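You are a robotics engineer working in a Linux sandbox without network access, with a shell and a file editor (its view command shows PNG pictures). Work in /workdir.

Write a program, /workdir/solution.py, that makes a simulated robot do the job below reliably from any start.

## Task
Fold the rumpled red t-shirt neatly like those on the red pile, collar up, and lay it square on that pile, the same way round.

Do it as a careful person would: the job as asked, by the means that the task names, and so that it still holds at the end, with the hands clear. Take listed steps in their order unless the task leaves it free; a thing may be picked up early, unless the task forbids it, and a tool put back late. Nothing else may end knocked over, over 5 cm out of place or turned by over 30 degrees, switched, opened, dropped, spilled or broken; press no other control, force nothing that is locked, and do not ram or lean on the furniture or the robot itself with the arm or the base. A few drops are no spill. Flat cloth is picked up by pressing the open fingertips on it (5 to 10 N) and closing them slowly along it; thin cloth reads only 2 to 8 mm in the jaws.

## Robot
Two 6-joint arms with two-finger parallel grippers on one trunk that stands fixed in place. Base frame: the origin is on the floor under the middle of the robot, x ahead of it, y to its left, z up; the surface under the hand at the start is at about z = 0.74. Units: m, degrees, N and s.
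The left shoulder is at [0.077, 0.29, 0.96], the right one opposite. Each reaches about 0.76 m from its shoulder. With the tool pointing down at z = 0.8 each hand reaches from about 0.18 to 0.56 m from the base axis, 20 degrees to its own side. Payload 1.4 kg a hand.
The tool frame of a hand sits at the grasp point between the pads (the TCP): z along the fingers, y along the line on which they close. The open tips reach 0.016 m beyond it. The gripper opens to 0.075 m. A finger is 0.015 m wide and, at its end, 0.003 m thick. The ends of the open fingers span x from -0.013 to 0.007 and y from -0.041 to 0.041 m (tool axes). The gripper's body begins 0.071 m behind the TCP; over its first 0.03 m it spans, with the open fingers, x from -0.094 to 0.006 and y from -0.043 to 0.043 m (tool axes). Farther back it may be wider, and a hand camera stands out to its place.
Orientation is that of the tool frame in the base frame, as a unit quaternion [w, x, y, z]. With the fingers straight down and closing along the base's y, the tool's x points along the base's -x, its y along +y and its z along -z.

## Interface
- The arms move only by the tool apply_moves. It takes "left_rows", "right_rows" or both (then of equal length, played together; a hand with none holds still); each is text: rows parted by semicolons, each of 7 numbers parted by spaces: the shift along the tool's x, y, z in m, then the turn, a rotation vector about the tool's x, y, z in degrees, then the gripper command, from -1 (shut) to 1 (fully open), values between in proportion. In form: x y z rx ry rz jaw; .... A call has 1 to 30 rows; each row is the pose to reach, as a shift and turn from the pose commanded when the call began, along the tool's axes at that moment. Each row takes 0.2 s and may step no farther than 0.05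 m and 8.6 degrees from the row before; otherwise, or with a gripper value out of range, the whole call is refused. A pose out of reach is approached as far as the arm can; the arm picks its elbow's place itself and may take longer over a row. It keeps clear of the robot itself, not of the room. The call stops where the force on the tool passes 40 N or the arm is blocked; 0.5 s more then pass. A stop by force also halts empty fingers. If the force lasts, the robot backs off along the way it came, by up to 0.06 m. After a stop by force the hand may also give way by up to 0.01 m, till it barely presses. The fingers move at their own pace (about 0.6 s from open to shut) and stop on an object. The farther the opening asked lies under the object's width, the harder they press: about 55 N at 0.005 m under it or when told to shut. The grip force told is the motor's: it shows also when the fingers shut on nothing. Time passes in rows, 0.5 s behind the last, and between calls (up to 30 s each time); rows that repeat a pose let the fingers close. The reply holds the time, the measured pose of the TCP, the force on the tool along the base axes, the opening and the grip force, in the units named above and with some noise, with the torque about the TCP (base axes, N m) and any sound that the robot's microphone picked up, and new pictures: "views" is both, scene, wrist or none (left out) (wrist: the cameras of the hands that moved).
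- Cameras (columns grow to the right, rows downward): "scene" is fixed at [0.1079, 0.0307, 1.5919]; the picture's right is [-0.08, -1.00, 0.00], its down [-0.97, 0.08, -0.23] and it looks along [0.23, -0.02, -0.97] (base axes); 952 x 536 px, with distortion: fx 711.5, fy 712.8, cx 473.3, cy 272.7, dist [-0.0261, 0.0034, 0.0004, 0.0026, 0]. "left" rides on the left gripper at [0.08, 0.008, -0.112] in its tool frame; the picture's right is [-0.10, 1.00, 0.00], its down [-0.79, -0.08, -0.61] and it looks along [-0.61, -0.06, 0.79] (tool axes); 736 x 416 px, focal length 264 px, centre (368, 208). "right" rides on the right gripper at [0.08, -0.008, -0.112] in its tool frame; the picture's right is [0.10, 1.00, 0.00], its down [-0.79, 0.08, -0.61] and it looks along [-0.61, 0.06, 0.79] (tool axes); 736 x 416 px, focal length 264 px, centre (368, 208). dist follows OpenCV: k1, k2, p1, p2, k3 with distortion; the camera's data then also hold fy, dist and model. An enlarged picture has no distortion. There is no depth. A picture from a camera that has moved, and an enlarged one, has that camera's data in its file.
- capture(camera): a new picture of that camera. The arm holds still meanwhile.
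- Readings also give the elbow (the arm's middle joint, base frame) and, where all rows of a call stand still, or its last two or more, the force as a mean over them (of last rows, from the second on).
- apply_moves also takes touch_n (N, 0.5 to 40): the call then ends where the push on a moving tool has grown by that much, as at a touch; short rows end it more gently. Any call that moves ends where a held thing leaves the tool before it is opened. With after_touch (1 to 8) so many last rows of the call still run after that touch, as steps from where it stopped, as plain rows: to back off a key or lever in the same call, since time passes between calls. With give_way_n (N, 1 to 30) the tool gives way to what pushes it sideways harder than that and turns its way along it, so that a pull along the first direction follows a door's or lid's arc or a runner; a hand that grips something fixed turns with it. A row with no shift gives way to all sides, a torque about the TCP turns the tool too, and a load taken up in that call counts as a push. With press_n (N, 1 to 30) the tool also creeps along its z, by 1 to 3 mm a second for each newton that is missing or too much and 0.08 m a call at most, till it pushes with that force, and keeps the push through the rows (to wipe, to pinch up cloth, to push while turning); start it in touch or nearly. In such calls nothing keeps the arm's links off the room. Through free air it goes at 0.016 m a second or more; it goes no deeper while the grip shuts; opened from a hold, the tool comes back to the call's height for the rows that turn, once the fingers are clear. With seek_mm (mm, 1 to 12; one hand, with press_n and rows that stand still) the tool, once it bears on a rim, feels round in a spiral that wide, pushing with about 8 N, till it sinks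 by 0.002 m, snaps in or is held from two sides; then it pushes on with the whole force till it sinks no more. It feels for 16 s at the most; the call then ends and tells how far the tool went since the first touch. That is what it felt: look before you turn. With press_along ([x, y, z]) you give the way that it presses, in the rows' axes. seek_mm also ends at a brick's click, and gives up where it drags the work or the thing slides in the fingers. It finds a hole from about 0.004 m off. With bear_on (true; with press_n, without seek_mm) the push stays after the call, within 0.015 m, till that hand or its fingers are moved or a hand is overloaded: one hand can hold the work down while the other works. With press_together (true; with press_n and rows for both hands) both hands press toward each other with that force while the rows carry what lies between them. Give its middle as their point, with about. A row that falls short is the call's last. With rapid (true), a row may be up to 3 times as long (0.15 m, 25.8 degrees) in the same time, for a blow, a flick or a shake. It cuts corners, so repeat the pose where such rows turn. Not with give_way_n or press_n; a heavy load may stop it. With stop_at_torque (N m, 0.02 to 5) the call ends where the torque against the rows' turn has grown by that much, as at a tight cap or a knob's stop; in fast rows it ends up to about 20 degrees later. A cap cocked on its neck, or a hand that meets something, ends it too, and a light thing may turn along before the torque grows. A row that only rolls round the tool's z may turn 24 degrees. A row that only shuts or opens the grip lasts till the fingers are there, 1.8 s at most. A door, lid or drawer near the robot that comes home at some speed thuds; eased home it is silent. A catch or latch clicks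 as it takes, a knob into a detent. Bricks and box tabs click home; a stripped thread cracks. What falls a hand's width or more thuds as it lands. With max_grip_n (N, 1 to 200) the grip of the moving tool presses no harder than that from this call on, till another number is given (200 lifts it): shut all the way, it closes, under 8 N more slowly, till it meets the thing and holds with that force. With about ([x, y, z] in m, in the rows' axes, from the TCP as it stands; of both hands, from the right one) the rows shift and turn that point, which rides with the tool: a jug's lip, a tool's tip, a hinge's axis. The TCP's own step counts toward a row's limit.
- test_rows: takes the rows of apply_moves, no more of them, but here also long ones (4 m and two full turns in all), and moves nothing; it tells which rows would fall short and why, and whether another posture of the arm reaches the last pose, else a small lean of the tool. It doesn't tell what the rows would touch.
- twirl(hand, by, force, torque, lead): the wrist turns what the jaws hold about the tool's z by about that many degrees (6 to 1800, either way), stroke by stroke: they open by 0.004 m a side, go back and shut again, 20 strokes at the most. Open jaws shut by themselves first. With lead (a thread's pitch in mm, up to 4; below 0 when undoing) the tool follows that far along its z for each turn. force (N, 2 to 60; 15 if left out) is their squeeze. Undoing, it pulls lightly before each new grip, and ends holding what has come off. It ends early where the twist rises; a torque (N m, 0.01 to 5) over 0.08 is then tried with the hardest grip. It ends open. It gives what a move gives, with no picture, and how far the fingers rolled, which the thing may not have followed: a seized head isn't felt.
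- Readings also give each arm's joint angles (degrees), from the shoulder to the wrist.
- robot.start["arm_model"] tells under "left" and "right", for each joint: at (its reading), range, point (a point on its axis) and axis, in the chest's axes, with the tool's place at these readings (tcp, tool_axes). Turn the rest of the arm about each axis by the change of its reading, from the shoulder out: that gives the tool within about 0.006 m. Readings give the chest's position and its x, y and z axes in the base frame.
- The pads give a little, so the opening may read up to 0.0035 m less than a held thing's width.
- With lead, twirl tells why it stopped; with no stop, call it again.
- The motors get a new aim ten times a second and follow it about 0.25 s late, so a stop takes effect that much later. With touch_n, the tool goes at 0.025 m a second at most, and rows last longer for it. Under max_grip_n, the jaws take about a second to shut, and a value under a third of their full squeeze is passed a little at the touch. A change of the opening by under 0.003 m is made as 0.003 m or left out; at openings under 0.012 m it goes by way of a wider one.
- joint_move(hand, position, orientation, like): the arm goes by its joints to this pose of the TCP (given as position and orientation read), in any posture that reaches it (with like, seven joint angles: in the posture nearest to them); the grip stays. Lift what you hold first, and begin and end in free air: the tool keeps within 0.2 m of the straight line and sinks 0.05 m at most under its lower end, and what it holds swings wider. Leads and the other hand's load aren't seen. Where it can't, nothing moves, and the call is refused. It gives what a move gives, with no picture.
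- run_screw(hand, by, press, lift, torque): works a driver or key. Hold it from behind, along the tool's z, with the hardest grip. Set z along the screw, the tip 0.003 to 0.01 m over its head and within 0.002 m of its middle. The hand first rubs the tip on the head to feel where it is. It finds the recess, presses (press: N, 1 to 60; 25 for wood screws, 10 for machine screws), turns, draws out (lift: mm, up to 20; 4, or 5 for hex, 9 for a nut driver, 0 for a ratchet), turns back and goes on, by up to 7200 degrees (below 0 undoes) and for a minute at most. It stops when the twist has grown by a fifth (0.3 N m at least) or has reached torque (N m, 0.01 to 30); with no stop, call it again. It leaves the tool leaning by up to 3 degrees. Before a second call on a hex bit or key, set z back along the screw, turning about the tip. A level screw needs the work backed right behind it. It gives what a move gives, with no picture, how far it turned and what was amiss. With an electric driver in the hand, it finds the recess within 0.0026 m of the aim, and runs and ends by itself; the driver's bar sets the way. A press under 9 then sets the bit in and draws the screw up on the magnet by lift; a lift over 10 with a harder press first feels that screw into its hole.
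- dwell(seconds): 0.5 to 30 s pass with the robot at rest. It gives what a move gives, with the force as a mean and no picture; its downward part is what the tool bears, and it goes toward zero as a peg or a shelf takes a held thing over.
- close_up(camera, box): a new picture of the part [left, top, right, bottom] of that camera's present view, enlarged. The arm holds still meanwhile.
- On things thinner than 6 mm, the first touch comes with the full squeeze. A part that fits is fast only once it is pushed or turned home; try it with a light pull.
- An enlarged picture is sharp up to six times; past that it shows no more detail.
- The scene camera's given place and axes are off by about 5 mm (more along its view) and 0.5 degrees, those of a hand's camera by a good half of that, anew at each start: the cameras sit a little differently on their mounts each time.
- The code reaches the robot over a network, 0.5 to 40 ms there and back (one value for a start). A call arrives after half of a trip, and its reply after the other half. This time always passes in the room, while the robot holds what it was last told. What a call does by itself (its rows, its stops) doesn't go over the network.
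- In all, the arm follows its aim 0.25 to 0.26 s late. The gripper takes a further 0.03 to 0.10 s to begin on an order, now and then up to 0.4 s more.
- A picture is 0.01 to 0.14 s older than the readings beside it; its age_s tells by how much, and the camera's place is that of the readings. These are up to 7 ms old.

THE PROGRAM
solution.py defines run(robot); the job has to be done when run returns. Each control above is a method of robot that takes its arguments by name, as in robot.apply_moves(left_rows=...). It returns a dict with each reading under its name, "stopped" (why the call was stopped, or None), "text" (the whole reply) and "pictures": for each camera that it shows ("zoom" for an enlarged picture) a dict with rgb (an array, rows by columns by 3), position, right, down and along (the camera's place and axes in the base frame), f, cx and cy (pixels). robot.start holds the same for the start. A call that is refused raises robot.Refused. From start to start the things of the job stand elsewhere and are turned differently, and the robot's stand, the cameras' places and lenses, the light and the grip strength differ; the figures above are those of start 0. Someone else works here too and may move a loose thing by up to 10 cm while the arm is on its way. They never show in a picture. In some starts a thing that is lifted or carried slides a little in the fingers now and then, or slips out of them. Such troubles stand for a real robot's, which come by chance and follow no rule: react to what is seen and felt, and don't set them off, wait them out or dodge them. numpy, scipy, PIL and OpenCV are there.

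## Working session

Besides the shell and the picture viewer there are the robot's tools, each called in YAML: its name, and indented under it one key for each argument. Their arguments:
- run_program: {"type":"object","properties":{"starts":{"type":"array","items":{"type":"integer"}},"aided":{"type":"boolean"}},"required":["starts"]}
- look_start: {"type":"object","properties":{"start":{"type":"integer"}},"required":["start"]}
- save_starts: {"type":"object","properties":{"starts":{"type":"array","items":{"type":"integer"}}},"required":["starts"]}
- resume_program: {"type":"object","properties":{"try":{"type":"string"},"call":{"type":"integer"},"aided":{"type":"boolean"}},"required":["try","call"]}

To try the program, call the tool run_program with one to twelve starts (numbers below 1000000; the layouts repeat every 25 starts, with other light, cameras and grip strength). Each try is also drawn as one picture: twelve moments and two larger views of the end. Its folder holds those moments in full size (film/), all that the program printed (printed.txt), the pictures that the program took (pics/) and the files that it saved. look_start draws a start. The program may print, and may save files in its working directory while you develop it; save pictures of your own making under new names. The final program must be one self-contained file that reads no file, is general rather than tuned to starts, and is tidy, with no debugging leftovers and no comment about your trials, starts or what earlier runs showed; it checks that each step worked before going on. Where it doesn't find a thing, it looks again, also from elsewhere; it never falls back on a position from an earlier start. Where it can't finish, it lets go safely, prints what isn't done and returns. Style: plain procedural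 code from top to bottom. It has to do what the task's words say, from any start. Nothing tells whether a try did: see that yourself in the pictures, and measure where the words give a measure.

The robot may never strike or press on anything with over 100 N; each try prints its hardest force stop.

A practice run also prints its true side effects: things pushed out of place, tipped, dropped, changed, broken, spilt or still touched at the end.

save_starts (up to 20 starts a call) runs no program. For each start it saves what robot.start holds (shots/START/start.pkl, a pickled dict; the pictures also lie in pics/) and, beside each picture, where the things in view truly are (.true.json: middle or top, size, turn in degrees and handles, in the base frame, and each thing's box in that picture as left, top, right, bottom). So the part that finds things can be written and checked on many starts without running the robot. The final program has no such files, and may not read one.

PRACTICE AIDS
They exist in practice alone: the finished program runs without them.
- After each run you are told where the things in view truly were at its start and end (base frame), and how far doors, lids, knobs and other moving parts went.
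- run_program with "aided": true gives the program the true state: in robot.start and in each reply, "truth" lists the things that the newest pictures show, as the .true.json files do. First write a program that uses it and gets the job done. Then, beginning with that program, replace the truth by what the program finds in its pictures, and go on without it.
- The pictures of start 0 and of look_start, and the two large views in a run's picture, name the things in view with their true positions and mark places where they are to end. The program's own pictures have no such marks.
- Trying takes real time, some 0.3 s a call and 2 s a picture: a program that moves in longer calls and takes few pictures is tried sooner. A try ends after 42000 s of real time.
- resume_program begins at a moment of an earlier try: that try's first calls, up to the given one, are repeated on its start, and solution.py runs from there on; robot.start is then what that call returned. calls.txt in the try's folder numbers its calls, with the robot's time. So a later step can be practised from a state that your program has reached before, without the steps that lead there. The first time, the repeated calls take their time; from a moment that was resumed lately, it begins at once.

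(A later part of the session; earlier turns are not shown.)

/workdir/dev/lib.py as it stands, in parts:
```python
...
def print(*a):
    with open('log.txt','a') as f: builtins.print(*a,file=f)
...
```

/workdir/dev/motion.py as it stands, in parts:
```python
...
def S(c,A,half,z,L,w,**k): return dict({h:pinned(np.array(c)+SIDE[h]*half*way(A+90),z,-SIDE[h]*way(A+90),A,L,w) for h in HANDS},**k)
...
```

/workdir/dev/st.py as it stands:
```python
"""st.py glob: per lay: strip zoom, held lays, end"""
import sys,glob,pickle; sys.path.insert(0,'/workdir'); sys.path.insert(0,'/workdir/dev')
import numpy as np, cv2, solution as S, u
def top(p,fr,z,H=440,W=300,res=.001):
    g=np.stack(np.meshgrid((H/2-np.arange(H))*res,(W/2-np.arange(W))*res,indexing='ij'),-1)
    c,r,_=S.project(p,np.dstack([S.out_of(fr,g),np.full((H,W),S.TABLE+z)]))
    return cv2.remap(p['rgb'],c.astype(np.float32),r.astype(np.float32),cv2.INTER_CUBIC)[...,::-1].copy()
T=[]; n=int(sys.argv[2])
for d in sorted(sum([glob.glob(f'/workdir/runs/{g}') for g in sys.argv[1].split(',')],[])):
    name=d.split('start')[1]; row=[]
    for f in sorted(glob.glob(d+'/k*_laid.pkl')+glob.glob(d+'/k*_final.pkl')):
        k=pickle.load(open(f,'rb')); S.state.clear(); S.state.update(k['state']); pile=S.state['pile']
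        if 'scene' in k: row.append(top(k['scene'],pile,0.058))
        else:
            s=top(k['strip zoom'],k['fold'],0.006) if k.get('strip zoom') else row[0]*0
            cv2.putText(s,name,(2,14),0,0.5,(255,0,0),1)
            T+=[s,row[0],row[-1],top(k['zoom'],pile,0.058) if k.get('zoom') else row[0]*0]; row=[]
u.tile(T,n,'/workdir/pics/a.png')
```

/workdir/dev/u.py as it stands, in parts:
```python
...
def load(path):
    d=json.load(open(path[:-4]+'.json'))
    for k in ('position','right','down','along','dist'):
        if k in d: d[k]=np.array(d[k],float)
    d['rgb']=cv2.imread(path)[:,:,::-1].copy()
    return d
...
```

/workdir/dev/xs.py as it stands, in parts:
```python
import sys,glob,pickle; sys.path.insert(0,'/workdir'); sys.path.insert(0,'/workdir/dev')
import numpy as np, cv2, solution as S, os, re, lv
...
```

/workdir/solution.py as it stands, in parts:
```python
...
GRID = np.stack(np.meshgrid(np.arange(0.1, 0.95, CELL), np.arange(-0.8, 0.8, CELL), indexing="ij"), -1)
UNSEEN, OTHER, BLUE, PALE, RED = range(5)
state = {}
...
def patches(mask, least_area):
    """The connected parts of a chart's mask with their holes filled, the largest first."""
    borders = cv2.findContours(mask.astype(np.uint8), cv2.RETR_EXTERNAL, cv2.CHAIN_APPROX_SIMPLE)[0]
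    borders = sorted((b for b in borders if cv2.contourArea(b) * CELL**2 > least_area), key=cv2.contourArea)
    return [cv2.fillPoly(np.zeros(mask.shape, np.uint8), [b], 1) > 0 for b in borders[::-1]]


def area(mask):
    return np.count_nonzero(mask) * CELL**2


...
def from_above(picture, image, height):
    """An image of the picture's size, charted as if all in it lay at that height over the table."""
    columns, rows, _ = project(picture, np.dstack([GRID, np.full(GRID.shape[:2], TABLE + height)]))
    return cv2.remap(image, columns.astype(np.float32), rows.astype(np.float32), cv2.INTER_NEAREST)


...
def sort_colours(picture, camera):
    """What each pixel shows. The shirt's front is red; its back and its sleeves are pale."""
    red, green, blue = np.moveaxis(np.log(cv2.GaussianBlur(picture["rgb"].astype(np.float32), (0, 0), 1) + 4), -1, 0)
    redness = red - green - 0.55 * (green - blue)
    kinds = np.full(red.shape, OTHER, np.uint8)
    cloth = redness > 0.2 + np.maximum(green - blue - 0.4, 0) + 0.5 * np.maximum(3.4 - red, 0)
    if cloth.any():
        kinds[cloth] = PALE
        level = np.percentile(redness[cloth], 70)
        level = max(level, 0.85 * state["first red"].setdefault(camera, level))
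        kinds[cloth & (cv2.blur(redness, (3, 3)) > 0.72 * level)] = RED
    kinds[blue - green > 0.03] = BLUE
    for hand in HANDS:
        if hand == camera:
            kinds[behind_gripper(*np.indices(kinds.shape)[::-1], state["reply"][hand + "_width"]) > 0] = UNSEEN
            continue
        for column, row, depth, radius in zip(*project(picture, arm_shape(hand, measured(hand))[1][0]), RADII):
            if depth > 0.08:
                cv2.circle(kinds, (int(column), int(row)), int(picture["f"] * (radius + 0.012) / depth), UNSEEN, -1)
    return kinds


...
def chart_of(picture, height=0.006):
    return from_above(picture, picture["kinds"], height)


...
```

run_program:
  starts: [6209,6222,6214,6003,6012,6013,6119,6122,6114,6008,6023,6016]

```text
start 6209: the program ran to its end; ended at 327 s after 215 calls; force stops 0; side effects: none; picture: runs/063_start6209/film.png
truly, at the start (base frame, m): red t-shirt middle [0.493, 0.259, 0.762], its own corners (two of the hem, then the upper outer ends) [[0.466, 0.211, 0.743], [0.493, 0.266, 0.742], [0.556, 0.229, 0.741], [0.39, 0.326, 0.742]], the middle of its top edge [0.51, 0.315, 0.742], 22% lying open; folded red t-shirt middle [0.658, 0.026, 0.771], turned -44.0 degrees
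truly, at the end (base frame, m): red t-shirt middle [0.64, 0.012, 0.8], its own corners (two of the hem, then the upper outer ends) [[0.666, 0.086, 0.784], [0.746, 0.032, 0.785], [0.664, 0.076, 0.808], [0.647, 0.045, 0.794]], the middle of its top edge [0.708, 0.104, 0.783], 27% lying open
truly, parts that move: flat card box inner wall turns from 90 (shut) to 0 (open) degrees: -0 at the start, -0 to -0 on the way, -0 at the end; flat card box wall top turns from 90 (shut) to 0 (open) degrees: -0 at the start, -0 to -0 on the way, -0 at the end; flat card box front wall turns from 90 (shut) to 0 (open) degrees: -0 at the start, -0 to -0 on the way, -0 at the end; flat card box left front ear turns from 90 (shut) to 0 (open) degrees: -0 at the start, -0 to -0 on the way, -0 at the end
Not done: once.

start 6222: the program ran to its end; ended at 343 s after 243 calls; force stops 0; side effects: none; picture: runs/063_start6222/film.png
truly, at the start (base frame, m): red t-shirt middle [0.375, 0.265, 0.762], its own corners (two of the hem, then the upper outer ends) [[0.354, 0.214, 0.743], [0.374, 0.272, 0.742], [0.441, 0.243, 0.741], [0.264, 0.319, 0.741]], the middle of its top edge [0.384, 0.322, 0.742], 22% lying open; folded red t-shirt middle [0.587, 0.026, 0.771], turned -44.0 degrees; folded red t-shirt middle [0.6, 0.028, 0.75], turned -46.0 degrees
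truly, at the end (base frame, m): red t-shirt middle [0.572, 0.005, 0.794], its own corners (two of the hem, then the upper outer ends) [[0.591, 0.15, 0.796], [0.674, 0.029, 0.79], [0.578, 0.073, 0.799], [0.616, -0.038, 0.793]], the middle of its top edge [0.64, 0.094, 0.784], 29% lying open
truly, parts that move: flat card box inner wall turns from 90 (shut) to 0 (open) degrees: -0 at the start, -0 to -0 on the way, -0 at the end; flat card box wall top turns from 90 (shut) to 0 (open) degrees: -0 at the start, -0 to -0 on the way, -0 at the end; flat card box front wall turns from 90 (shut) to 0 (open) degrees: -0 at the start, -0 to -0 on the way, -0 at the end; flat card box right front ear turns from 90 (shut) to 0 (open) degrees: -0 at the start, -0 to -0 on the way, -0 at the end; flat card box left front ear turns from 90 (shut) to 0 (open) degrees: -0 at the start, -0 to -0 on the way, -0 at the end
Not done: once.

start 6214: the program ran to its end; ended at 870 s after 544 calls; force stops 0; side effects: none; picture: runs/063_start6214/film.png
truly, at the start (base frame, m): red t-shirt middle [0.464, 0.276, 0.762], its own corners (two of the hem, then the upper outer ends) [[0.437, 0.227, 0.743], [0.463, 0.284, 0.742], [0.527, 0.246, 0.741], [0.359, 0.342, 0.741]], the middle of its top edge [0.479, 0.332, 0.742], 22% lying open; folded red t-shirt middle [0.658, 0.026, 0.771], turned -44.0 degrees; folded red t-shirt middle [0.671, 0.028, 0.75], turned -46.0 degrees
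truly, at the end (base frame, m): red t-shirt middle [0.657, 0.0, 0.796], its own corners (two of the hem, then the upper outer ends) [[0.696, 0.085, 0.784], [0.755, 0.008, 0.783], [0.767, 0.043, 0.783], [0.692, 0.027, 0.793]], the middle of its top edge [0.7, 0.109, 0.783], 28% lying open
truly, parts that move: flat card box inner wall turns from 90 (shut) to 0 (open) degrees: -0 at the start, -0 to -0 on the way, -0 at the end; flat card box wall top turns from 90 (shut) to 0 (open) degrees: -0 at the start, -0 to -0 on the way, -0 at the end; flat card box front wall turns from 90 (shut) to 0 (open) degrees: -0 at the start, -0 to -0 on the way, -0 at the end; flat card box right front ear turns from 90 (shut) to 0 (open) degrees: -0 at the start, -0 to -0 on the way, -0 at the end; flat card box left front ear turns from 90 (shut) to 0 (open) degrees: -0 at the start, -0 to -0 on the way, -0 at the end
Not done: once.

start 6003: the program ran to its end; ended at 174 s after 108 calls; force stops 0; side effects: none; picture: runs/063_start6003/film.png
truly, at the start (base frame, m): red t-shirt middle [0.511, -0.226, 0.762], its own corners (two of the hem, then the upper outer ends) [[0.456, -0.231, 0.743], [0.517, -0.222, 0.742], [0.521, -0.296, 0.741], [0.509, -0.103, 0.741]], the middle of its top edge [0.566, -0.209, 0.742], 22% lying open; folded red t-shirt middle [0.483, -0.497, 0.771], turned -89.0 degrees; folded red t-shirt middle [0.494, -0.504, 0.75], turned -91.0 degrees
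truly, at the end (base frame, m): red t-shirt middle [0.481, -0.497, 0.795], its own corners (two of the hem, then the upper outer ends) [[0.589, -0.481, 0.783], [0.583, -0.531, 0.787], [0.522, -0.433, 0.795], [0.512, -0.568, 0.802]], the middle of its top edge [0.588, -0.507, 0.786], 24% lying open; bolt pack middle [0.38, -0.747, 0.748], turned -83.0 degrees; folded red t-shirt middle [0.499, -0.494, 0.771], turned -94.0 degrees; fuse pack middle [0.455, -0.747, 0.748], turned -95.0 degrees; folded red t-shirt middle [0.508, -0.483, 0.75], turned -90.0 degrees
truly, parts that move: flat card box inner wall turns from 90 (shut) to 0 (open) degrees: -0 at the start, -0 to -0 on the way, -0 at the end; flat card box wall top turns from 90 (shut) to 0 (open) degrees: -0 at the start, -0 to -0 on the way, -0 at the end; flat card box front wall turns from 90 (shut) to 0 (open) degrees: -0 at the start, -0 to -0 on the way, -0 at the end; flat card box left front ear turns from 90 (shut) to 0 (open) degrees: -0 at the start, -0 to -0 on the way, -0 at the end; flat card box right front ear turns from 90 (shut) to 0 (open) degrees: -0 at the start, -0 to -0 on the way, -0 at the end; flat card box left side turns from 90 (shut) to 0 (open) degrees: -0 at the start, -0 to -0 on the way, -0 at the end; flat card box right side turns from 90 (shut) to 0 (open) degrees: -0 at the start, -0 to -0 on the way, -0 at the end
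Done: the shirt lies folded on the pile.

start 6012: the program ran to its end; ended at 150 s after 98 calls; force stops 0; side effects: none; picture: runs/063_start6012/film.png
truly, at the start (base frame, m): red t-shirt middle [0.411, 0.108, 0.762], its own corners (two of the hem, then the upper outer ends) [[0.356, 0.108, 0.743], [0.417, 0.112, 0.742], [0.415, 0.038, 0.741], [0.419, 0.231, 0.742]], the middle of its top edge [0.468, 0.121, 0.742], 22% lying open; folded red t-shirt middle [0.433, -0.197, 0.771], turned -89.0 degrees; folded red t-shirt middle [0.444, -0.204, 0.75], turned -91.0 degrees; bolt pack middle [0.33, -0.447, 0.748], turned -83.0 degrees
truly, at the end (base frame, m): red t-shirt middle [0.422, -0.201, 0.795], its own corners (two of the hem, then the upper outer ends) [[0.515, -0.179, 0.797], [0.488, -0.234, 0.801], [0.494, -0.16, 0.8], [0.468, -0.235, 0.791]], the middle of its top edge [0.532, -0.193, 0.783], 27% lying open; flat card box right front ear middle [0.291, -0.62, 0.741], turned to -0.0 degrees (shut 90.0, open 0.0); flat card box right side middle [0.291, -0.72, 0.741], turned to -0.0 degrees (shut 90.0, open 0.0); bolt pack middle [0.33, -0.447, 0.748], turned -83.0 degrees; flat card box wall top middle [0.41, -0.588, 0.741], turned to -0.0 degrees (shut 90.0, open 0.0); flat card box inner wall middle [0.41, -0.557, 0.741], turned to -0.0 degrees (shut 90.0, open 0.0); flat card box front wall middle [0.41, -0.619, 0.741], turned to -0.0 degrees (shut 90.0, open 0.0); flat card box right back ear middle [0.291, -0.82, 0.741], turned to 0.0 degrees (shut 90.0, open 0.0); flat card box middle [0.41, -0.72, 0.741], turned -180.0 degrees; flat card box back wall middle [0.41, -0.822, 0.741], turned to -0.0 degrees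 (shut 90.0, open 0.0); balancer pack middle [0.485, -0.447, 0.749], turned -86.0 degrees; flat card box right lid wing middle [0.302, -0.922, 0.741], turned to 0.0 degrees (shut 90.0, open 0.0)
truly, parts that move: flat card box wall top turns from 90 (shut) to 0 (open) degrees: -0 at the start, -0 to -0 on the way, -0 at the end; flat card box inner wall turns from 90 (shut) to 0 (open) degrees: -0 at the start, -0 to -0 on the way, -0 at the end; flat card box front wall turns from 90 (shut) to 0 (open) degrees: -0 at the start, -0 to -0 on the way, -0 at the end; flat card box right front ear turns from 90 (shut) to 0 (open) degrees: -0 at the start, -0 to -0 on the way, -0 at the end; flat card box right side turns from 90 (shut) to 0 (open) degrees: -0 at the start, -0 to -0 on the way, -0 at the end; flat card box right back ear turns from 90 (shut) to 0 (open) degrees: 0 at the start, 0 to 0 on the way, 0 at the end; flat card box back wall turns from 90 (shut) to 0 (open) degrees: -0 at the start, -0 to -0 on the way, -0 at the end; flat card box right lid wing turns from 90 (shut) to 0 (open) degrees: 0 at the start, 0 to 0 on the way, 0 at the end
Done: the shirt lies folded on the pile.

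start 6013: the program ran to its end; ended at 352 s after 236 calls; force stops 0; side effects: none; picture: runs/063_start6013/film.png
truly, at the start (base frame, m): red t-shirt middle [0.331, 0.148, 0.762], its own corners (two of the hem, then the upper outer ends) [[0.281, 0.123, 0.743], [0.335, 0.154, 0.742], [0.366, 0.087, 0.741], [0.284, 0.261, 0.742]], the middle of its top edge [0.376, 0.184, 0.742], 22% lying open; folded red t-shirt middle [0.333, -0.197, 0.771], turned -89.0 degrees; folded red t-shirt middle [0.344, -0.204, 0.75], turned -91.0 degrees
truly, at the end (base frame, m): red t-shirt middle [0.327, -0.189, 0.797], its own corners (two of the hem, then the upper outer ends) [[0.424, -0.133, 0.8], [0.402, -0.226, 0.797], [0.382, -0.154, 0.813], [0.389, -0.217, 0.804]], the middle of its top edge [0.424, -0.19, 0.788], 26% lying open; flat card box right front ear middle [0.191, -0.62, 0.741], turned to -0.0 degrees (shut 90.0, open 0.0); flat card box right side middle [0.191, -0.72, 0.741], turned to -0.0 degrees (shut 90.0, open 0.0); bolt pack middle [0.23, -0.447, 0.748], turned -83.0 degrees; flat card box wall top middle [0.31, -0.588, 0.741], turned to -0.0 degrees (shut 90.0, open 0.0); flat card box front wall middle [0.31, -0.619, 0.741], turned to -0.0 degrees (shut 90.0, open 0.0); flat card box inner wall middle [0.31, -0.557, 0.741], turned to -0.0 degrees (shut 90.0, open 0.0); fuse pack middle [0.305, -0.447, 0.748], turned -95.0 degrees; flat card box middle [0.31, -0.72, 0.741], turned -180.0 degrees; flat card box right back ear middle [0.191, -0.82, 0.741], turned to 0.0 degrees (shut 90.0, open 0.0); balancer pack middle [0.385, -0.447, 0.749], turned -86.0 degrees; flat card box back wall middle [0.31, -0.822,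 0.741], turned to -0.0 degrees (shut 90.0, open 0.0); flat card box left front ear middle [0.429, -0.62, 0.741], turned to -0.0 degrees (shut 90.0, open 0.0); flat card box left side middle [0.429, -0.72, 0.741], turned to -0.0 degrees (shut 90.0, open 0.0); flat card box right lid wing middle [0.202, -0.922, 0.741], turned to 0.0 degrees (shut 90.0, open 0.0); flat card box lid middle [0.31, -0.919, 0.741], turned to -0.0 degrees (shut 90.0, open 0.0)
truly, parts that move: flat card box right front ear turns from 90 (shut) to 0 (open) degrees: -0 at the start, -0 to -0 on the way, -0 at the end; flat card box right side turns from 90 (shut) to 0 (open) degrees: -0 at the start, -0 to -0 on the way, -0 at the end; flat card box wall top turns from 90 (shut) to 0 (open) degrees: -0 at the start, -0 to -0 on the way, -0 at the end; flat card box front wall turns from 90 (shut) to 0 (open) degrees: -0 at the start, -0 to -0 on the way, -0 at the end; flat card box inner wall turns from 90 (shut) to 0 (open) degrees: -0 at the start, -0 to -0 on the way, -0 at the end; flat card box right back ear turns from 90 (shut) to 0 (open) degrees: 0 at the start, 0 to 0 on the way, 0 at the end; flat card box back wall turns from 90 (shut) to 0 (open) degrees: -0 at the start, -0 to -0 on the way, -0 at the end; flat card box left front ear turns from 90 (shut) to 0 (open) degrees: -0 at the start, -0 to -0 on the way, -0 at the end
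Done: the shirt lies folded on the pile.

start 6119: the program ran to its end; ended at 159 s after 96 calls; force stops 0; side effects: none; picture: runs/063_start6119/film.png
truly, at the start (base frame, m): red t-shirt middle [0.498, 0.231, 0.762], its own corners (two of the hem, then the upper outer ends) [[0.47, 0.182, 0.743], [0.497, 0.238, 0.742], [0.561, 0.2, 0.741], [0.394, 0.298, 0.742]], the middle of its top edge [0.514, 0.286, 0.742], 22% lying open; folded red t-shirt middle [0.658, 0.026, 0.771], turned -44.0 degrees
truly, at the end (base frame, m): red t-shirt middle [0.651, 0.018, 0.796], its own corners (two of the hem, then the upper outer ends) [[0.699, 0.091, 0.783], [0.769, 0.02, 0.791], [0.644, 0.079, 0.801], [0.72, -0.009, 0.792]], the middle of its top edge [0.74, 0.096, 0.783], 26% lying open
truly, parts that move: flat card box inner wall turns from 90 (shut) to 0 (open) degrees: -0 at the start, -0 to -0 on the way, -0 at the end; flat card box wall top turns from 90 (shut) to 0 (open) degrees: -0 at the start, -0 to -0 on the way, -0 at the end; flat card box front wall turns from 90 (shut) to 0 (open) degrees: -0 at the start, -0 to -0 on the way, -0 at the end; flat card box right front ear turns from 90 (shut) to 0 (open) degrees: -0 at the start, -0 to -0 on the way, -0 at the end
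Not done: once.

start 6122: the program ran to its end; ended at 171 s after 115 calls; force stops 0; side effects: none; picture: runs/063_start6122/film.png
truly, at the start (base frame, m): red t-shirt middle [0.375, 0.265, 0.762], its own corners (two of the hem, then the upper outer ends) [[0.354, 0.214, 0.743], [0.374, 0.272, 0.742], [0.441, 0.243, 0.741], [0.264, 0.319, 0.741]], the middle of its top edge [0.384, 0.322, 0.742], 22% lying open; folded red t-shirt middle [0.587, 0.026, 0.771], turned -44.0 degrees; folded red t-shirt middle [0.6, 0.028, 0.75], turned -46.0 degrees
truly, at the end (base frame, m): red t-shirt middle [0.59, 0.008, 0.794], its own corners (two of the hem, then the upper outer ends) [[0.591, 0.13, 0.803], [0.688, 0.008, 0.786], [0.656, 0.066, 0.784], [0.636, 0.03, 0.787]], the middle of its top edge [0.647, 0.11, 0.783], 31% lying open
truly, parts that move: flat card box inner wall turns from 90 (shut) to 0 (open) degrees: -0 at the start, -0 to -0 on the way, -0 at the end; flat card box wall top turns from 90 (shut) to 0 (open) degrees: -0 at the start, -0 to -0 on the way, -0 at the end; flat card box front wall turns from 90 (shut) to 0 (open) degrees: -0 at the start, -0 to -0 on the way, -0 at the end; flat card box left front ear turns from 90 (shut) to 0 (open) degrees: -0 at the start, -0 to -0 on the way, -0 at the end
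Not done: once.

start 6114: the program ran to its end; ended at 154 s after 98 calls; force stops 0; side effects: none; picture: runs/063_start6114/film.png
truly, at the start (base frame, m): red t-shirt middle [0.464, 0.276, 0.762], its own corners (two of the hem, then the upper outer ends) [[0.437, 0.227, 0.743], [0.463, 0.283, 0.742], [0.527, 0.246, 0.741], [0.359, 0.342, 0.741]], the middle of its top edge [0.479, 0.332, 0.742], 22% lying open; folded red t-shirt middle [0.658, 0.026, 0.771], turned -44.0 degrees; folded red t-shirt middle [0.671, 0.028, 0.75], turned -46.0 degrees
truly, at the end (base frame, m): red t-shirt middle [0.65, 0.015, 0.798], its own corners (two of the hem, then the upper outer ends) [[0.692, 0.067, 0.799], [0.784, -0.026, 0.745], [0.609, 0.082, 0.796], [0.708, 0.008, 0.788]], the middle of its top edge [0.72, 0.108, 0.788], 27% lying open
truly, parts that move: flat card box inner wall turns from 90 (shut) to 0 (open) degrees: -0 at the start, -0 to -0 on the way, -0 at the end; flat card box wall top turns from 90 (shut) to 0 (open) degrees: -0 at the start, -0 to -0 on the way, -0 at the end; flat card box front wall turns from 90 (shut) to 0 (open) degrees: -0 at the start, -0 to -0 on the way, -0 at the end; flat card box right front ear turns from 90 (shut) to 0 (open) degrees: -0 at the start, -0 to -0 on the way, -0 at the end; flat card box left front ear turns from 90 (shut) to 0 (open) degrees: -0 at the start, -0 to -0 on the way, -0 at the end
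Not done: once.

start 6008: the program ran to its end; ended at 30 s after 17 calls; force stops 0; side effects: none; picture: runs/063_start6008/film.png
truly, at the start (base frame, m): red t-shirt middle [0.408, -0.215, 0.762], its own corners (two of the hem, then the upper outer ends) [[0.353, -0.227, 0.743], [0.413, -0.211, 0.742], [0.426, -0.283, 0.741], [0.389, -0.094, 0.741]], the middle of its top edge [0.46, -0.191, 0.742], 22% lying open; folded red t-shirt middle [0.433, -0.497, 0.771], turned -89.0 degrees; folded red t-shirt middle [0.444, -0.504, 0.75], turned -91.0 degrees
truly, at the end (base frame, m): red t-shirt middle [0.408, -0.215, 0.762], its own corners (two of the hem, then the upper outer ends) [[0.353, -0.227, 0.743], [0.413, -0.211, 0.742], [0.426, -0.283, 0.741], [0.389, -0.094, 0.741]], the middle of its top edge [0.46, -0.191, 0.742], 22% lying open; bolt pack middle [0.33, -0.747, 0.748], turned -83.0 degrees; folded red t-shirt middle [0.433, -0.497, 0.771], turned -89.0 degrees; folded red t-shirt middle [0.444, -0.504, 0.75], turned -91.0 degrees; fuse pack middle [0.405, -0.747, 0.748], turned -95.0 degrees; flat card box right front ear middle [0.291, -0.92, 0.741], turned to -0.0 degrees (shut 90.0, open 0.0); balancer pack middle [0.485, -0.747, 0.749], turned -86.0 degrees; flat card box inner wall middle [0.41, -0.857, 0.741], turned to -0.0 degrees (shut 90.0, open 0.0)
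truly, parts that move: flat card box right front ear turns from 90 (shut) to 0 (open) degrees: -0 at the start, -0 to -0 on the way, -0 at the end; flat card box inner wall turns from 90 (shut) to 0 (open) degrees: -0 at the start, -0 to -0 on the way, -0 at the end
Not done: the pile of folded shirts was not found.

start 6023: the program ran to its end; ended at 173 s after 113 calls; force stops 0; side effects: none; picture: runs/063_start6023/film.png
truly, at the start (base frame, m): red t-shirt middle [0.406, -0.192, 0.762], its own corners (two of the hem, then the upper outer ends) [[0.353, -0.209, 0.743], [0.411, -0.187, 0.742], [0.431, -0.258, 0.741], [0.377, -0.073, 0.742]], the middle of its top edge [0.456, -0.163, 0.742], 22% lying open; folded red t-shirt middle [0.433, -0.447, 0.771], turned -89.0 degrees; folded red t-shirt middle [0.444, -0.454, 0.75], turned -91.0 degrees; bolt pack middle [0.33, -0.697, 0.748], turned -83.0 degrees; fuse pack middle [0.405, -0.697, 0.748], turned -95.0 degrees
truly, at the end (base frame, m): red t-shirt middle [0.409, -0.442, 0.796], its own corners (two of the hem, then the upper outer ends) [[0.512, -0.437, 0.783], [0.512, -0.517, 0.793], [0.436, -0.384, 0.791], [0.445, -0.507, 0.808]], the middle of its top edge [0.513, -0.461, 0.793], 24% lying open; bolt pack middle [0.33, -0.697, 0.748], turned -83.0 degrees; folded red t-shirt middle [0.422, -0.453, 0.771], turned -92.0 degrees; folded red t-shirt middle [0.435, -0.444, 0.75], turned -91.0 degrees; flat card box right front ear middle [0.291, -0.87, 0.741], turned to -0.0 degrees (shut 90.0, open 0.0); flat card box inner wall middle [0.41, -0.807, 0.741], turned to -0.0 degrees (shut 90.0, open 0.0); flat card box wall top middle [0.41, -0.838, 0.741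], turned to -0.0 degrees (shut 90.0, open 0.0)
truly, parts that move: flat card box inner wall turns from 90 (shut) to 0 (open) degrees: -0 at the start, -0 to -0 on the way, -0 at the end; flat card box wall top turns from 90 (shut) to 0 (open) degrees: -0 at the start, -0 to -0 on the way, -0 at the end; flat card box right front ear turns from 90 (shut) to 0 (open) degrees: -0 at the start, -0 to -0 on the way, -0 at the end
Done: the shirt lies folded on the pile.

start 6016: the program ran to its end; ended at 145 s after 97 calls; force stops 0; side effects: none; picture: runs/063_start6016/film.png
truly, at the start (base frame, m): red t-shirt middle [0.296, -0.031, 0.762], its own corners (two of the hem, then the upper outer ends) [[0.247, -0.057, 0.743], [0.3, -0.025, 0.742], [0.333, -0.091, 0.741], [0.245, 0.081, 0.741]], the middle of its top edge [0.34, 0.007, 0.742], 22% lying open; folded red t-shirt middle [0.333, -0.297, 0.771], turned -89.0 degrees; folded red t-shirt middle [0.344, -0.304, 0.75], turned -91.0 degrees
truly, at the end (base frame, m): red t-shirt middle [0.327, -0.294, 0.796], its own corners (two of the hem, then the upper outer ends) [[0.424, -0.256, 0.789], [0.396, -0.321, 0.796], [0.383, -0.242, 0.806], [0.372, -0.328, 0.805]], the middle of its top edge [0.427, -0.3, 0.787], 24% lying open; bolt pack middle [0.23, -0.547, 0.748], turned -83.0 degrees; flat card box right front ear middle [0.191, -0.72, 0.741], turned to -0.0 degrees (shut 90.0, open 0.0); fuse pack middle [0.305, -0.547, 0.748], turned -95.0 degrees; flat card box inner wall middle [0.31, -0.657, 0.741], turned to -0.0 degrees (shut 90.0, open 0.0); flat card box wall top middle [0.31, -0.688, 0.741], turned to -0.0 degrees (shut 90.0, open 0.0); flat card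 box front wall middle [0.31, -0.719, 0.741], turned to -0.0 degrees (shut 90.0, open 0.0); balancer pack middle [0.385, -0.547, 0.749], turned -86.0 degrees; flat card box right side middle [0.191, -0.82, 0.741], turned to -0.0 degrees (shut 90.0, open 0.0); flat card box middle [0.31, -0.82, 0.741], turned -180.0 degrees; flat card box left front ear middle [0.429, -0.72, 0.741], turned to -0.0 degrees (shut 90.0, open 0.0); folded red t-shirt middle [0.333, -0.297, 0.771], turned -89.0 degrees; folded red t-shirt middle [0.344, -0.304, 0.75], turned -91.0 degrees; flat card box right back ear middle [0.191, -0.92, 0.741], turned to 0.0 degrees (shut 90.0, open 0.0); flat card box left side middle [0.429, -0.82, 0.741], turned to -0.0 degrees (shut 90.0, open 0.0); flat card box back wall middle [0.31, -0.922, 0.741], turned to -0.0 degrees (shut 90.0, open 0.0)
truly, parts that move: flat card box left front ear turns from 90 (shut) to 0 (open) degrees: -0 at the start, -0 to -0 on the way, -0 at the end; flat card box inner wall turns from 90 (shut) to 0 (open) degrees: -0 at the start, -0 to -0 on the way, -0 at the end; flat card box wall top turns from 90 (shut) to 0 (open) degrees: -0 at the start, -0 to -0 on the way, -0 at the end; flat card box front wall turns from 90 (shut) to 0 (open) degrees: -0 at the start, -0 to -0 on the way, -0 at the end; flat card box left side turns from 90 (shut) to 0 (open) degrees: -0 at the start, -0 to -0 on the way, -0 at the end; flat card box right front ear turns from 90 (shut) to 0 (open) degrees: -0 at the start, -0 to -0 on the way, -0 at the end; flat card box right side turns from 90 (shut) to 0 (open) degrees: -0 at the start, -0 to -0 on the way, -0 at the end; flat card box right back ear turns from 90 (shut) to 0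 (open) degrees: 0 at the start, 0 to 0 on the way, 0 at the end
Done: the shirt lies folded on the pile.
```

```bash
cd /workdir; python3 dev/sf.py '063_*'; grep -H JUDGE runs/063_*/log.txt | sed 's/runs.063_start//; s/.log.txt//' | dev/f 220; cat runs/063_start6008/log.txt | dev/f 200; python3 dev/st.py '063_*' 8
```

```text
6003 r n1 skew   0  lean  -5 z  4 ez  4 w 3.8 end z 16 [15.  0.  0.] hd 15 span 389 [156 157 160 162 160 158]
6012 r n1 skew -16  lean -10 z  6 ez  3 w 3.6 end z 18 [22.  1.  0.] hd 22 span 383 [158 160 159 158 157 158]
6013 l n1 skew  15  lean -15 z  4 ez  5 w 3.8 end z 14 [0. 0. 0.] hd 0 span 396 [156 153 154 153 155 161]
6013 l n1 skew   1  lean -15 z  3 ez  4 w 3.8 end z 14 [ 0.  1. -0.] hd 1 span 386 [152 160 164 166 168 162]
6016 r n1 skew -15  lean -20 z  6 ez  4 w 3.4 end z 15 [7. 1. 0.] hd 8 span 381 [169 165 161 159 157 157]
6023 r n2 skew  -0  lean  -5 z  3 ez  4 w 4.4 end z 16 [15.  0.  1.] hd 13 span 394 [177 179 178 175 173 163]
6114 r n1 skew -30  lean -17 z 20 ez 11 w 3.2 end z 28 [15.  1. 10.] hd 13 span 379 [169 164 159 161 160 158]
6119 r n1 skew -44F lean -29 z 20 ez  6 w 3.1 end z 25 [166.  -9.  11.] hd 14 span 366 [144 167 162 161 156 154]
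6122 r n2 skew -29  lean -21 z 10 ez  6 w 3.2 end z 19 [15.  0.  1.] hd 16 span 382 [167 171 164 166 162 159]
6209 l n2 skew  24  lean   0 z 221 ez  1 w 0.0 end z 309 [-59.  40.  40.] hd -146 span 489 [157 164 159 162 162 177]
6209 l n2 skew  26  lean   0 z 219 ez -1 w 0.0 end z 308 [-58.  40.  40.] hd -145 span 486 [154 168 174 175 178 175]
6214 r n3 skew -46F lean -31 z 27 ez 13 w 1.5 end z 17 [166.  -9.   1.] hd 14 span 370 [119 147 183 180 145 138]
6214 r n2 skew  30F lean -36 z 16 ez  4 w 2.8 end z 86 [-65.  44.  50.] hd 32 span 333 [  0 126 148 148 153 166]
6214 r n2 skew -28  lean -29 z 25 ez 14 w 4.0 end z 23 [15.  1. 11.] hd 13 span 369 [155 166 167 170 177 175]
6222 r n3 skew -29  lean -26 z 13 ez  6 w 3.5 end z 22 [15.  0.  1.] hd 15 span 391 [180 188 183 173 169 168]
6222 r n2 skew -29  lean -26 z 11 ez  7 w 3.4 end z 20 [15.  0.  1.] hd 15 span 389 [184 183 181 177 171 168]
6003:[1058|165.3] JUDGE crease 31 size [224.604 173.524] low [-119.327 -89.384] high [105.277 84.14] out 6 neck [57.685 -6.457] hull [-86.829 8.468] miss 11 [102.063 101.389]
6012:[1025|146.8] JUDGE crease 38 size [215.63 193.101] low [-114.086 -101.055] high [101.544 92.046] out 6 neck [64.728 .06] hull [-77.665 4.102] miss 11 [102.036 100.69]
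6013:[912|151.2] JUDGE crease 36 size [222.784 188.868] low [-114.799 -97.705] high [107.985 91.163] out 14 neck [89.221 -5.983] hull [-60.732 5.777] miss 20 [103.422 102.76]
6013:[2386|349.2] JUDGE crease 37 size [232.744 200.901] low [-115.04 -95.557] high [117.704 105.344] out 11 neck [81.936 -5.165] hull [-66.578 6.396] miss 19 [102.301 101.774]
6016:[921|142.2] JUDGE crease 23 size [210.799 180.311] low [-107.892 -91.493] high [102.907 88.818] out 8 neck [64.247 -9.285] hull [-76.449 -.514] miss 11 [101.011 99.96]
6023:[1185|163.6] JUDGE crease 21 size [221.596 180.264] low [-116.636 -82.57] high [104.96 97.694] out 0 neck [68.607 -.684] hull [-77.91 23.467] miss 21 [100.27 99.829]
6114:[965|150.9] JUDGE crease 12 size [222.738 202.914] low [-116.229 -110.507] high [106.509 92.407] out 20 neck [77.168 -.615] hull [-58.716 5.294] miss 21 [90 95.314]
6119:[1046|154.8] JUDGE crease 17 size [225.437 195.775] low [-115.627 -110.701] high [109.81 85.074] out 13 neck [82.3 -16.932] hull [-62.763 5.297] miss 20 [93.588 93.655]
6122:[1194|166.7] JUDGE crease 15 size [222.095 211.736] low [-115.274 -117.878] high [106.821 93.859] out 8 neck [75.892 6.126] hull [-64.902 -7.342] miss 30 [108.364 106.151]
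6209:[1915|323.4] JUDGE crease 13 size [225.341 188.371] low [-119.29 -96.851] high [106.052 91.52] out 3 neck [65.13 3.396] hull [-67.634 6.242] miss 8 [102.793 101.224]
6214:[5226|866.5] JUDGE crease 18 size [221.698 200.63] low [-124.335 -116.375] high [97.364 84.256] out 11 neck [68.637 10.291] hull [-70.583 -14.594] miss 26 [90 94.242]
6222:[2311|339.2] JUDGE crease 28 size [189.118 206.161] low [-119.158 -105.192] high [69.959 100.97] out 5 neck [56.046 -.431] hull [-85.041 6.589] miss 41 [91.006 107.243]
[2|3.2] |l [.198 .562 .962] [-. . .] e=[-2 2 2] F=[1.3 1.3 1.3] w=.0352 |r [.142 -.58 .958] [-4 -. -.] e=[2 . -2] F=[-3.4 4.7 -2.0] w=.0352 
[4|5.5] |l [.276 .328 1.017] [33 20 -20] e=[. 2 -1] F=[1.7 2.1 1.5] w=.0 
[4|5.5] search [.363 .396] None
[5|7.7] |l [.199 .56 .959] [33 . -.] e=[-1 -. -1] F=[-2.1 -2.9 -.6] w=.0352 
[7|10.5] |l [.226 .537 .967] [-52 -20 30] e=[. -. -1] F=[1.0 -.7 -1.1] w=.0 
[8|10.5] search [.363 .696] None
[9|12.7] |l [.2 .56 .96] [-8 -. .] e=[-. . .] F=[-.6 -1.7 -1.8] w=.0352 
[10|14.9] |l [.498 .574 1.038] [-29 20 60] e=[-2 -2 -3] F=[-3.3 -.9 -.6] w=.0 
[11|14.9] search [.575 .608] None
[12|17.1] |l [.201 .562 .96] [-8 . .] e=[1 2 -.] F=[-.8 -.2 -.2] w=.0352 
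[15|20.9] |r [.374 .131 1.049] [-22 -10 50] e=[-2 1 -.] F=[-5.1 -2.9 -1.7] w=.0 
[15|20.9] search [.363 .096] None
[17|24.7] |r [.142 -.582 .959] [-22 . .] e=[2 -2 -1] F=[1.4 -2.8 1.4] w=.0348 
[19|27.5] |l [.468 .162 1.028] [17 10 -40] e=[-2 -1 2] F=[2.4 .4 2.1] w=.0 
[19|27.5] search [.575 .184] None
[21|30.3] |l [.2 .558 .959] [18 . -.] e=[-. -2 -1] F=[-.2 1.0 1.0] w=.0352 
```

View /workdir/pics/a.png

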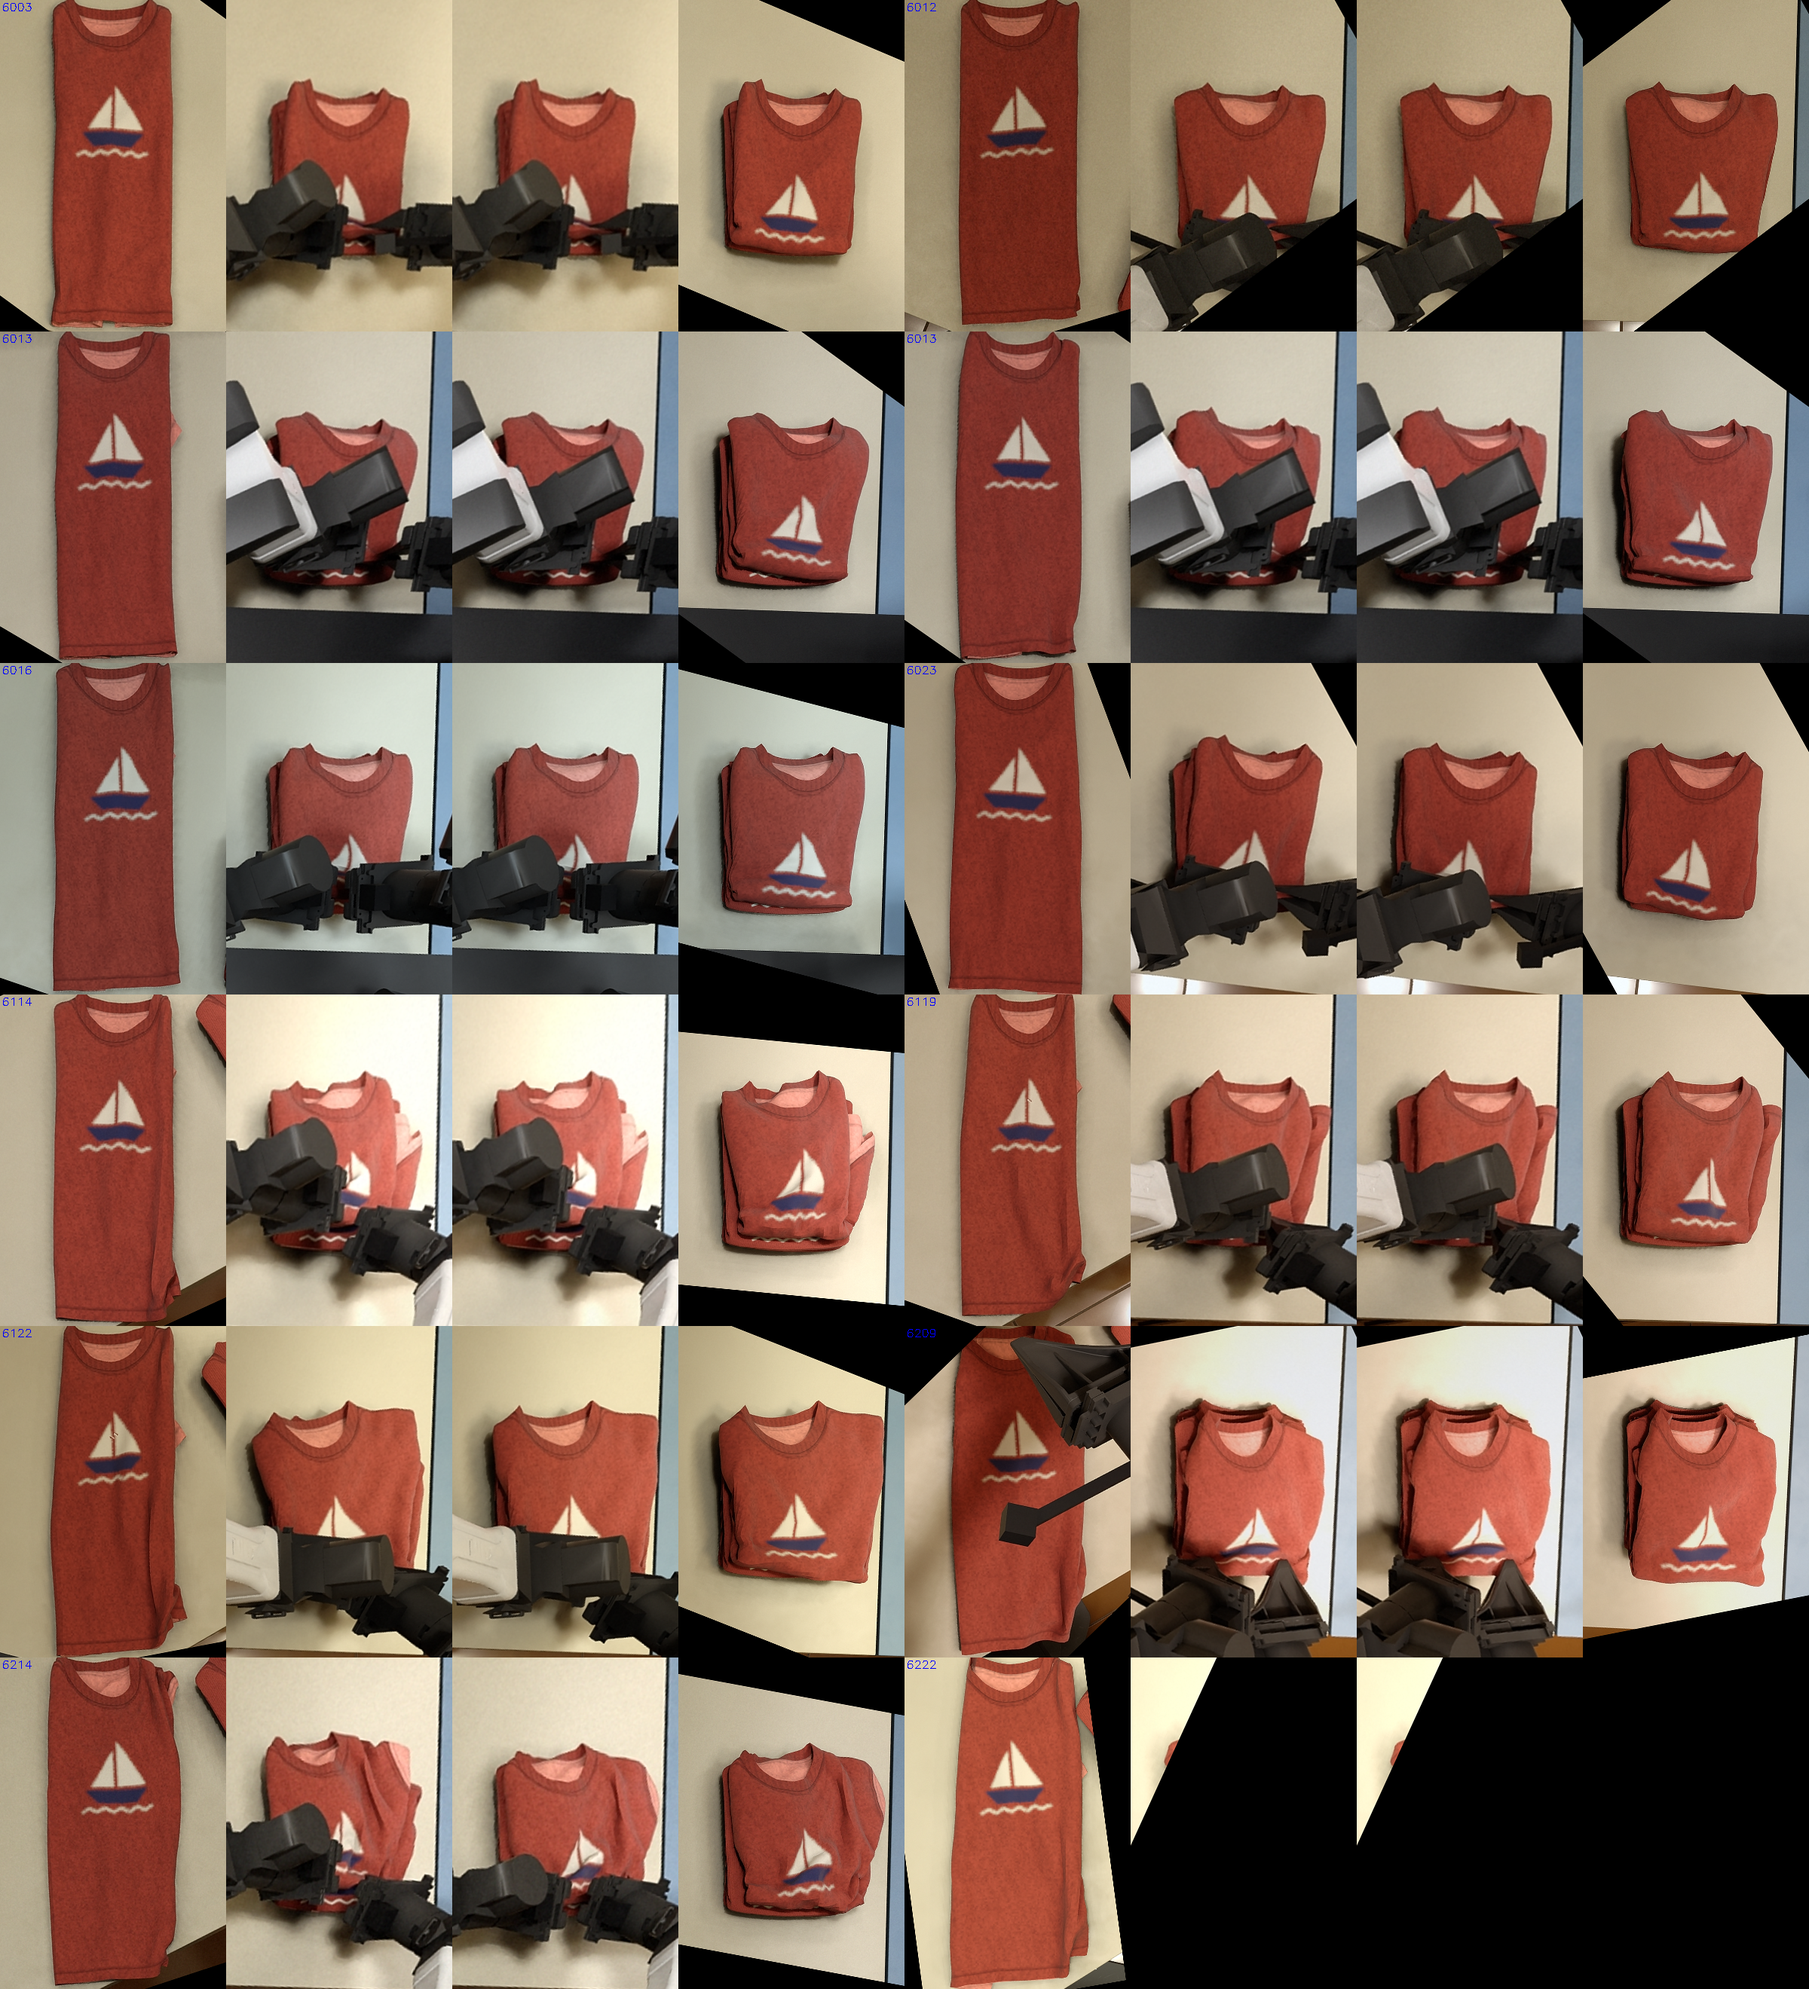

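```bash
cd /workdir; ls runs/063_start6008/pics; python3 - <<'E'
import cv2,glob,numpy as np
fs=sorted(glob.glob('/workdir/runs/063_start6008/pics/*scene*.png'))
im=cv2.imread(fs[-1]); cv2.imwrite('/workdir/pics/a.png',im); print(fs)
E
cat dev/u.py | head -40
```

```text
000_left.json
000_left.png
000_right.json
000_right.png
000_scene.json
000_scene.png
002_scene.json
002_scene.png
004_left.json
004_left.png
008_left.json
008_left.png
011_left.json
011_left.png
015_right.json
015_right.png
019_left.json
019_left.png
['/workdir/runs/063_start6008/pics/000_scene.png', '/workdir/runs/063_start6008/pics/002_scene.png']
import numpy as np, cv2, json, pickle, glob, os
def load(path):
    d=json.load(open(path[:-4]+'.json'))
    for k in ('position','right','down','along','dist'):
        if k in d: d[k]=np.array(d[k],float)
    d['rgb']=cv2.imread(path)[:,:,::-1].copy()
    return d
def start(s): return pickle.load(open(f'/workdir/shots/{s}/start.pkl','rb'))
def proj(c,P):
    P=np.asarray(P,float)-c['position']
    z=np.maximum(P@c['along'],1e-3);x=P@c['right']/z;y=P@c['down']/z
    if 'dist' in c:
        k1,k2,p1,p2,k3=c['dist'];r=x*x+y*y;g=1+k1*r+k2*r*r+k3*r**3
        x,y=x*g+2*p1*x*y+p2*(r+2*x*x),y*g+p1*(r+2*y*y)+2*p2*x*y
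    return np.stack([c['f']*x+c['cx'],c.get('fy',c['f'])*y+c['cy']],-1)
def top(c,z=0.74,x=(0,0.95),y=(-0.7,0.7),res=0.002,grid=True):
    X,Y=np.meshgrid(np.arange(x[1],x[0],-res),np.arange(y[1],y[0],-res),indexing='ij')
    uv=proj(c,np.stack([X,Y,X*0+z],-1)).astype(np.float32)
    im=cv2.remap(c['rgb'][:,:,::-1].copy(),uv[...,0],uv[...,1],cv2.INTER_LINEAR)
    if grid:
        for gx in np.arange(np.ceil(x[0]*10),x[1]*10+.01)/10:
            r=int(round((x[1]-gx)/res)); cv2.putText(im,f'{gx:.1f}',(0,r+4),0,0.4,(255,255,0))
            for gy in np.arange(np.ceil(y[0]*10),y[1]*10+.01)/10:
                q=int(round((y[1]-gy)/res)); cv2.drawMarker(im,(q,r),(255,255,0),0,5)
                cv2.putText(im,f'{gy:.1f}',(q-12,10),0,0.4,(255,255,0))
    return im
def tile(ims,n,path):
    h=max(i.shape[0] for i in ims);w=max(i.shape[1] for i in ims)
    ims=[cv2.copyMakeBorder(i,0,h-i.shape[0],0,w-i.shape[1],0) for i in ims]
    while len(ims)%n: ims.append(ims[0]*0)
    cv2.imwrite(path,np.vstack([np.hstack(ims[i:i+n]) for i in range(0,len(ims),n)]))
```

View /workdir/pics/a.png

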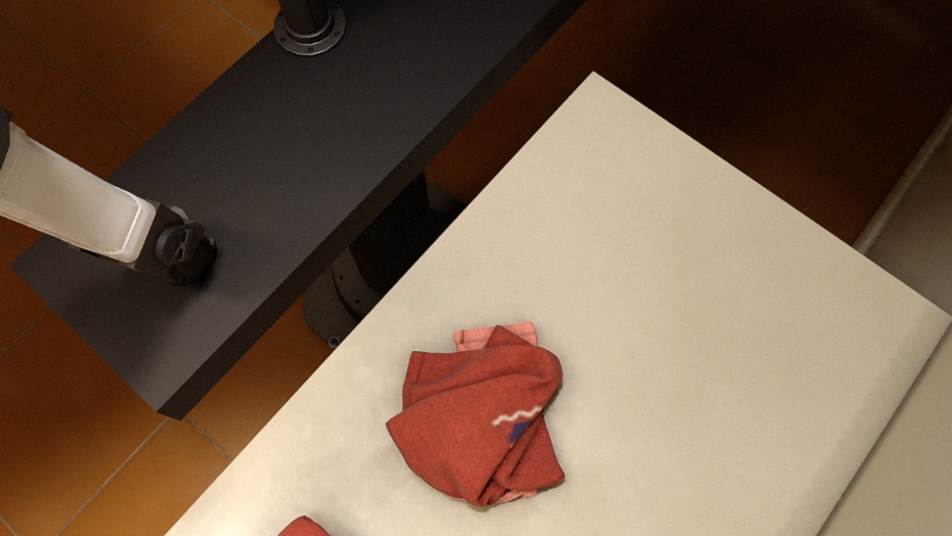

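```bash
cd /workdir; cat > /tmp/fl.py <<'E'
import sys,glob,pickle,re; sys.path.insert(0,'/workdir'); sys.path.insert(0,'/workdir/dev')
import numpy as np, cv2, solution as S, u
from solution import *
S.HANDS=()
fs=sorted(glob.glob('runs/0[3-6]*/pics/002_scene.png'))+sorted(glob.glob('shots/*/pics/000_scene.png'))
seen=set()
for f in fs:
    n=re.search(r'(?:start|shots/)(\d+)',f).group(1)
    if n in seen: continue
    seen.add(n)
    p=u.load(f); state['first red']={}; p['kinds']=sort_colours(p,'scene'); ch=chart_of(p)
    red=from_above(p,p['rgb'][...,0],0.006); top=np.percentile(p['rgb'][...,0],95)
    ps=patches(ch>=PALE,0.004)
    print(n,'top',top,'lvl %.2f'%state['first red']['scene'],*[f"| {area(q):.3f} at {GRID[q].mean(0).round(2)} red {np.percentile(red[q&(ch>=PALE)],[2,50]).round(0)/top*100//1}" for q in ps])
E
python3 /tmp/fl.py | dev/f 200 > /tmp/fl.txt; wc -l /tmp/fl.txt; grep -E "red \[[0-9]+ [0-3]?[0-9]\]" /tmp/fl.txt; echo; grep -oE "red \[[0-9]+ [0-9]+\]" /tmp/fl.txt | tr -d '[]' | awk '$3>=40{print $2}' | sort -n | head -20 | tr '\n' ' '; echo;  grep -oE "red \[[0-9]+ [0-9]+\]" /tmp/fl.txt | tr -d '[]' | awk '{print $3}' | sort -n | head -30 | tr '\n' ' '
```

```text
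70 /tmp/fl.txt
6008 top 222.0 lvl .71 | .039 at [.36 .4] red [8 10] | .031 at [.4 -.21] red [45 73] | .011 at [.58 .52] red [8 11]

5 5 6 7 8 9 9 10 10 11 13 14 14 15 15 17 17 18 18 18 
10 11 44 45 45 46 46 48 48 48 49 50 50 50 50 51 51 51 51 52 52 52 52 52 53 54 54 54 55 55 
```

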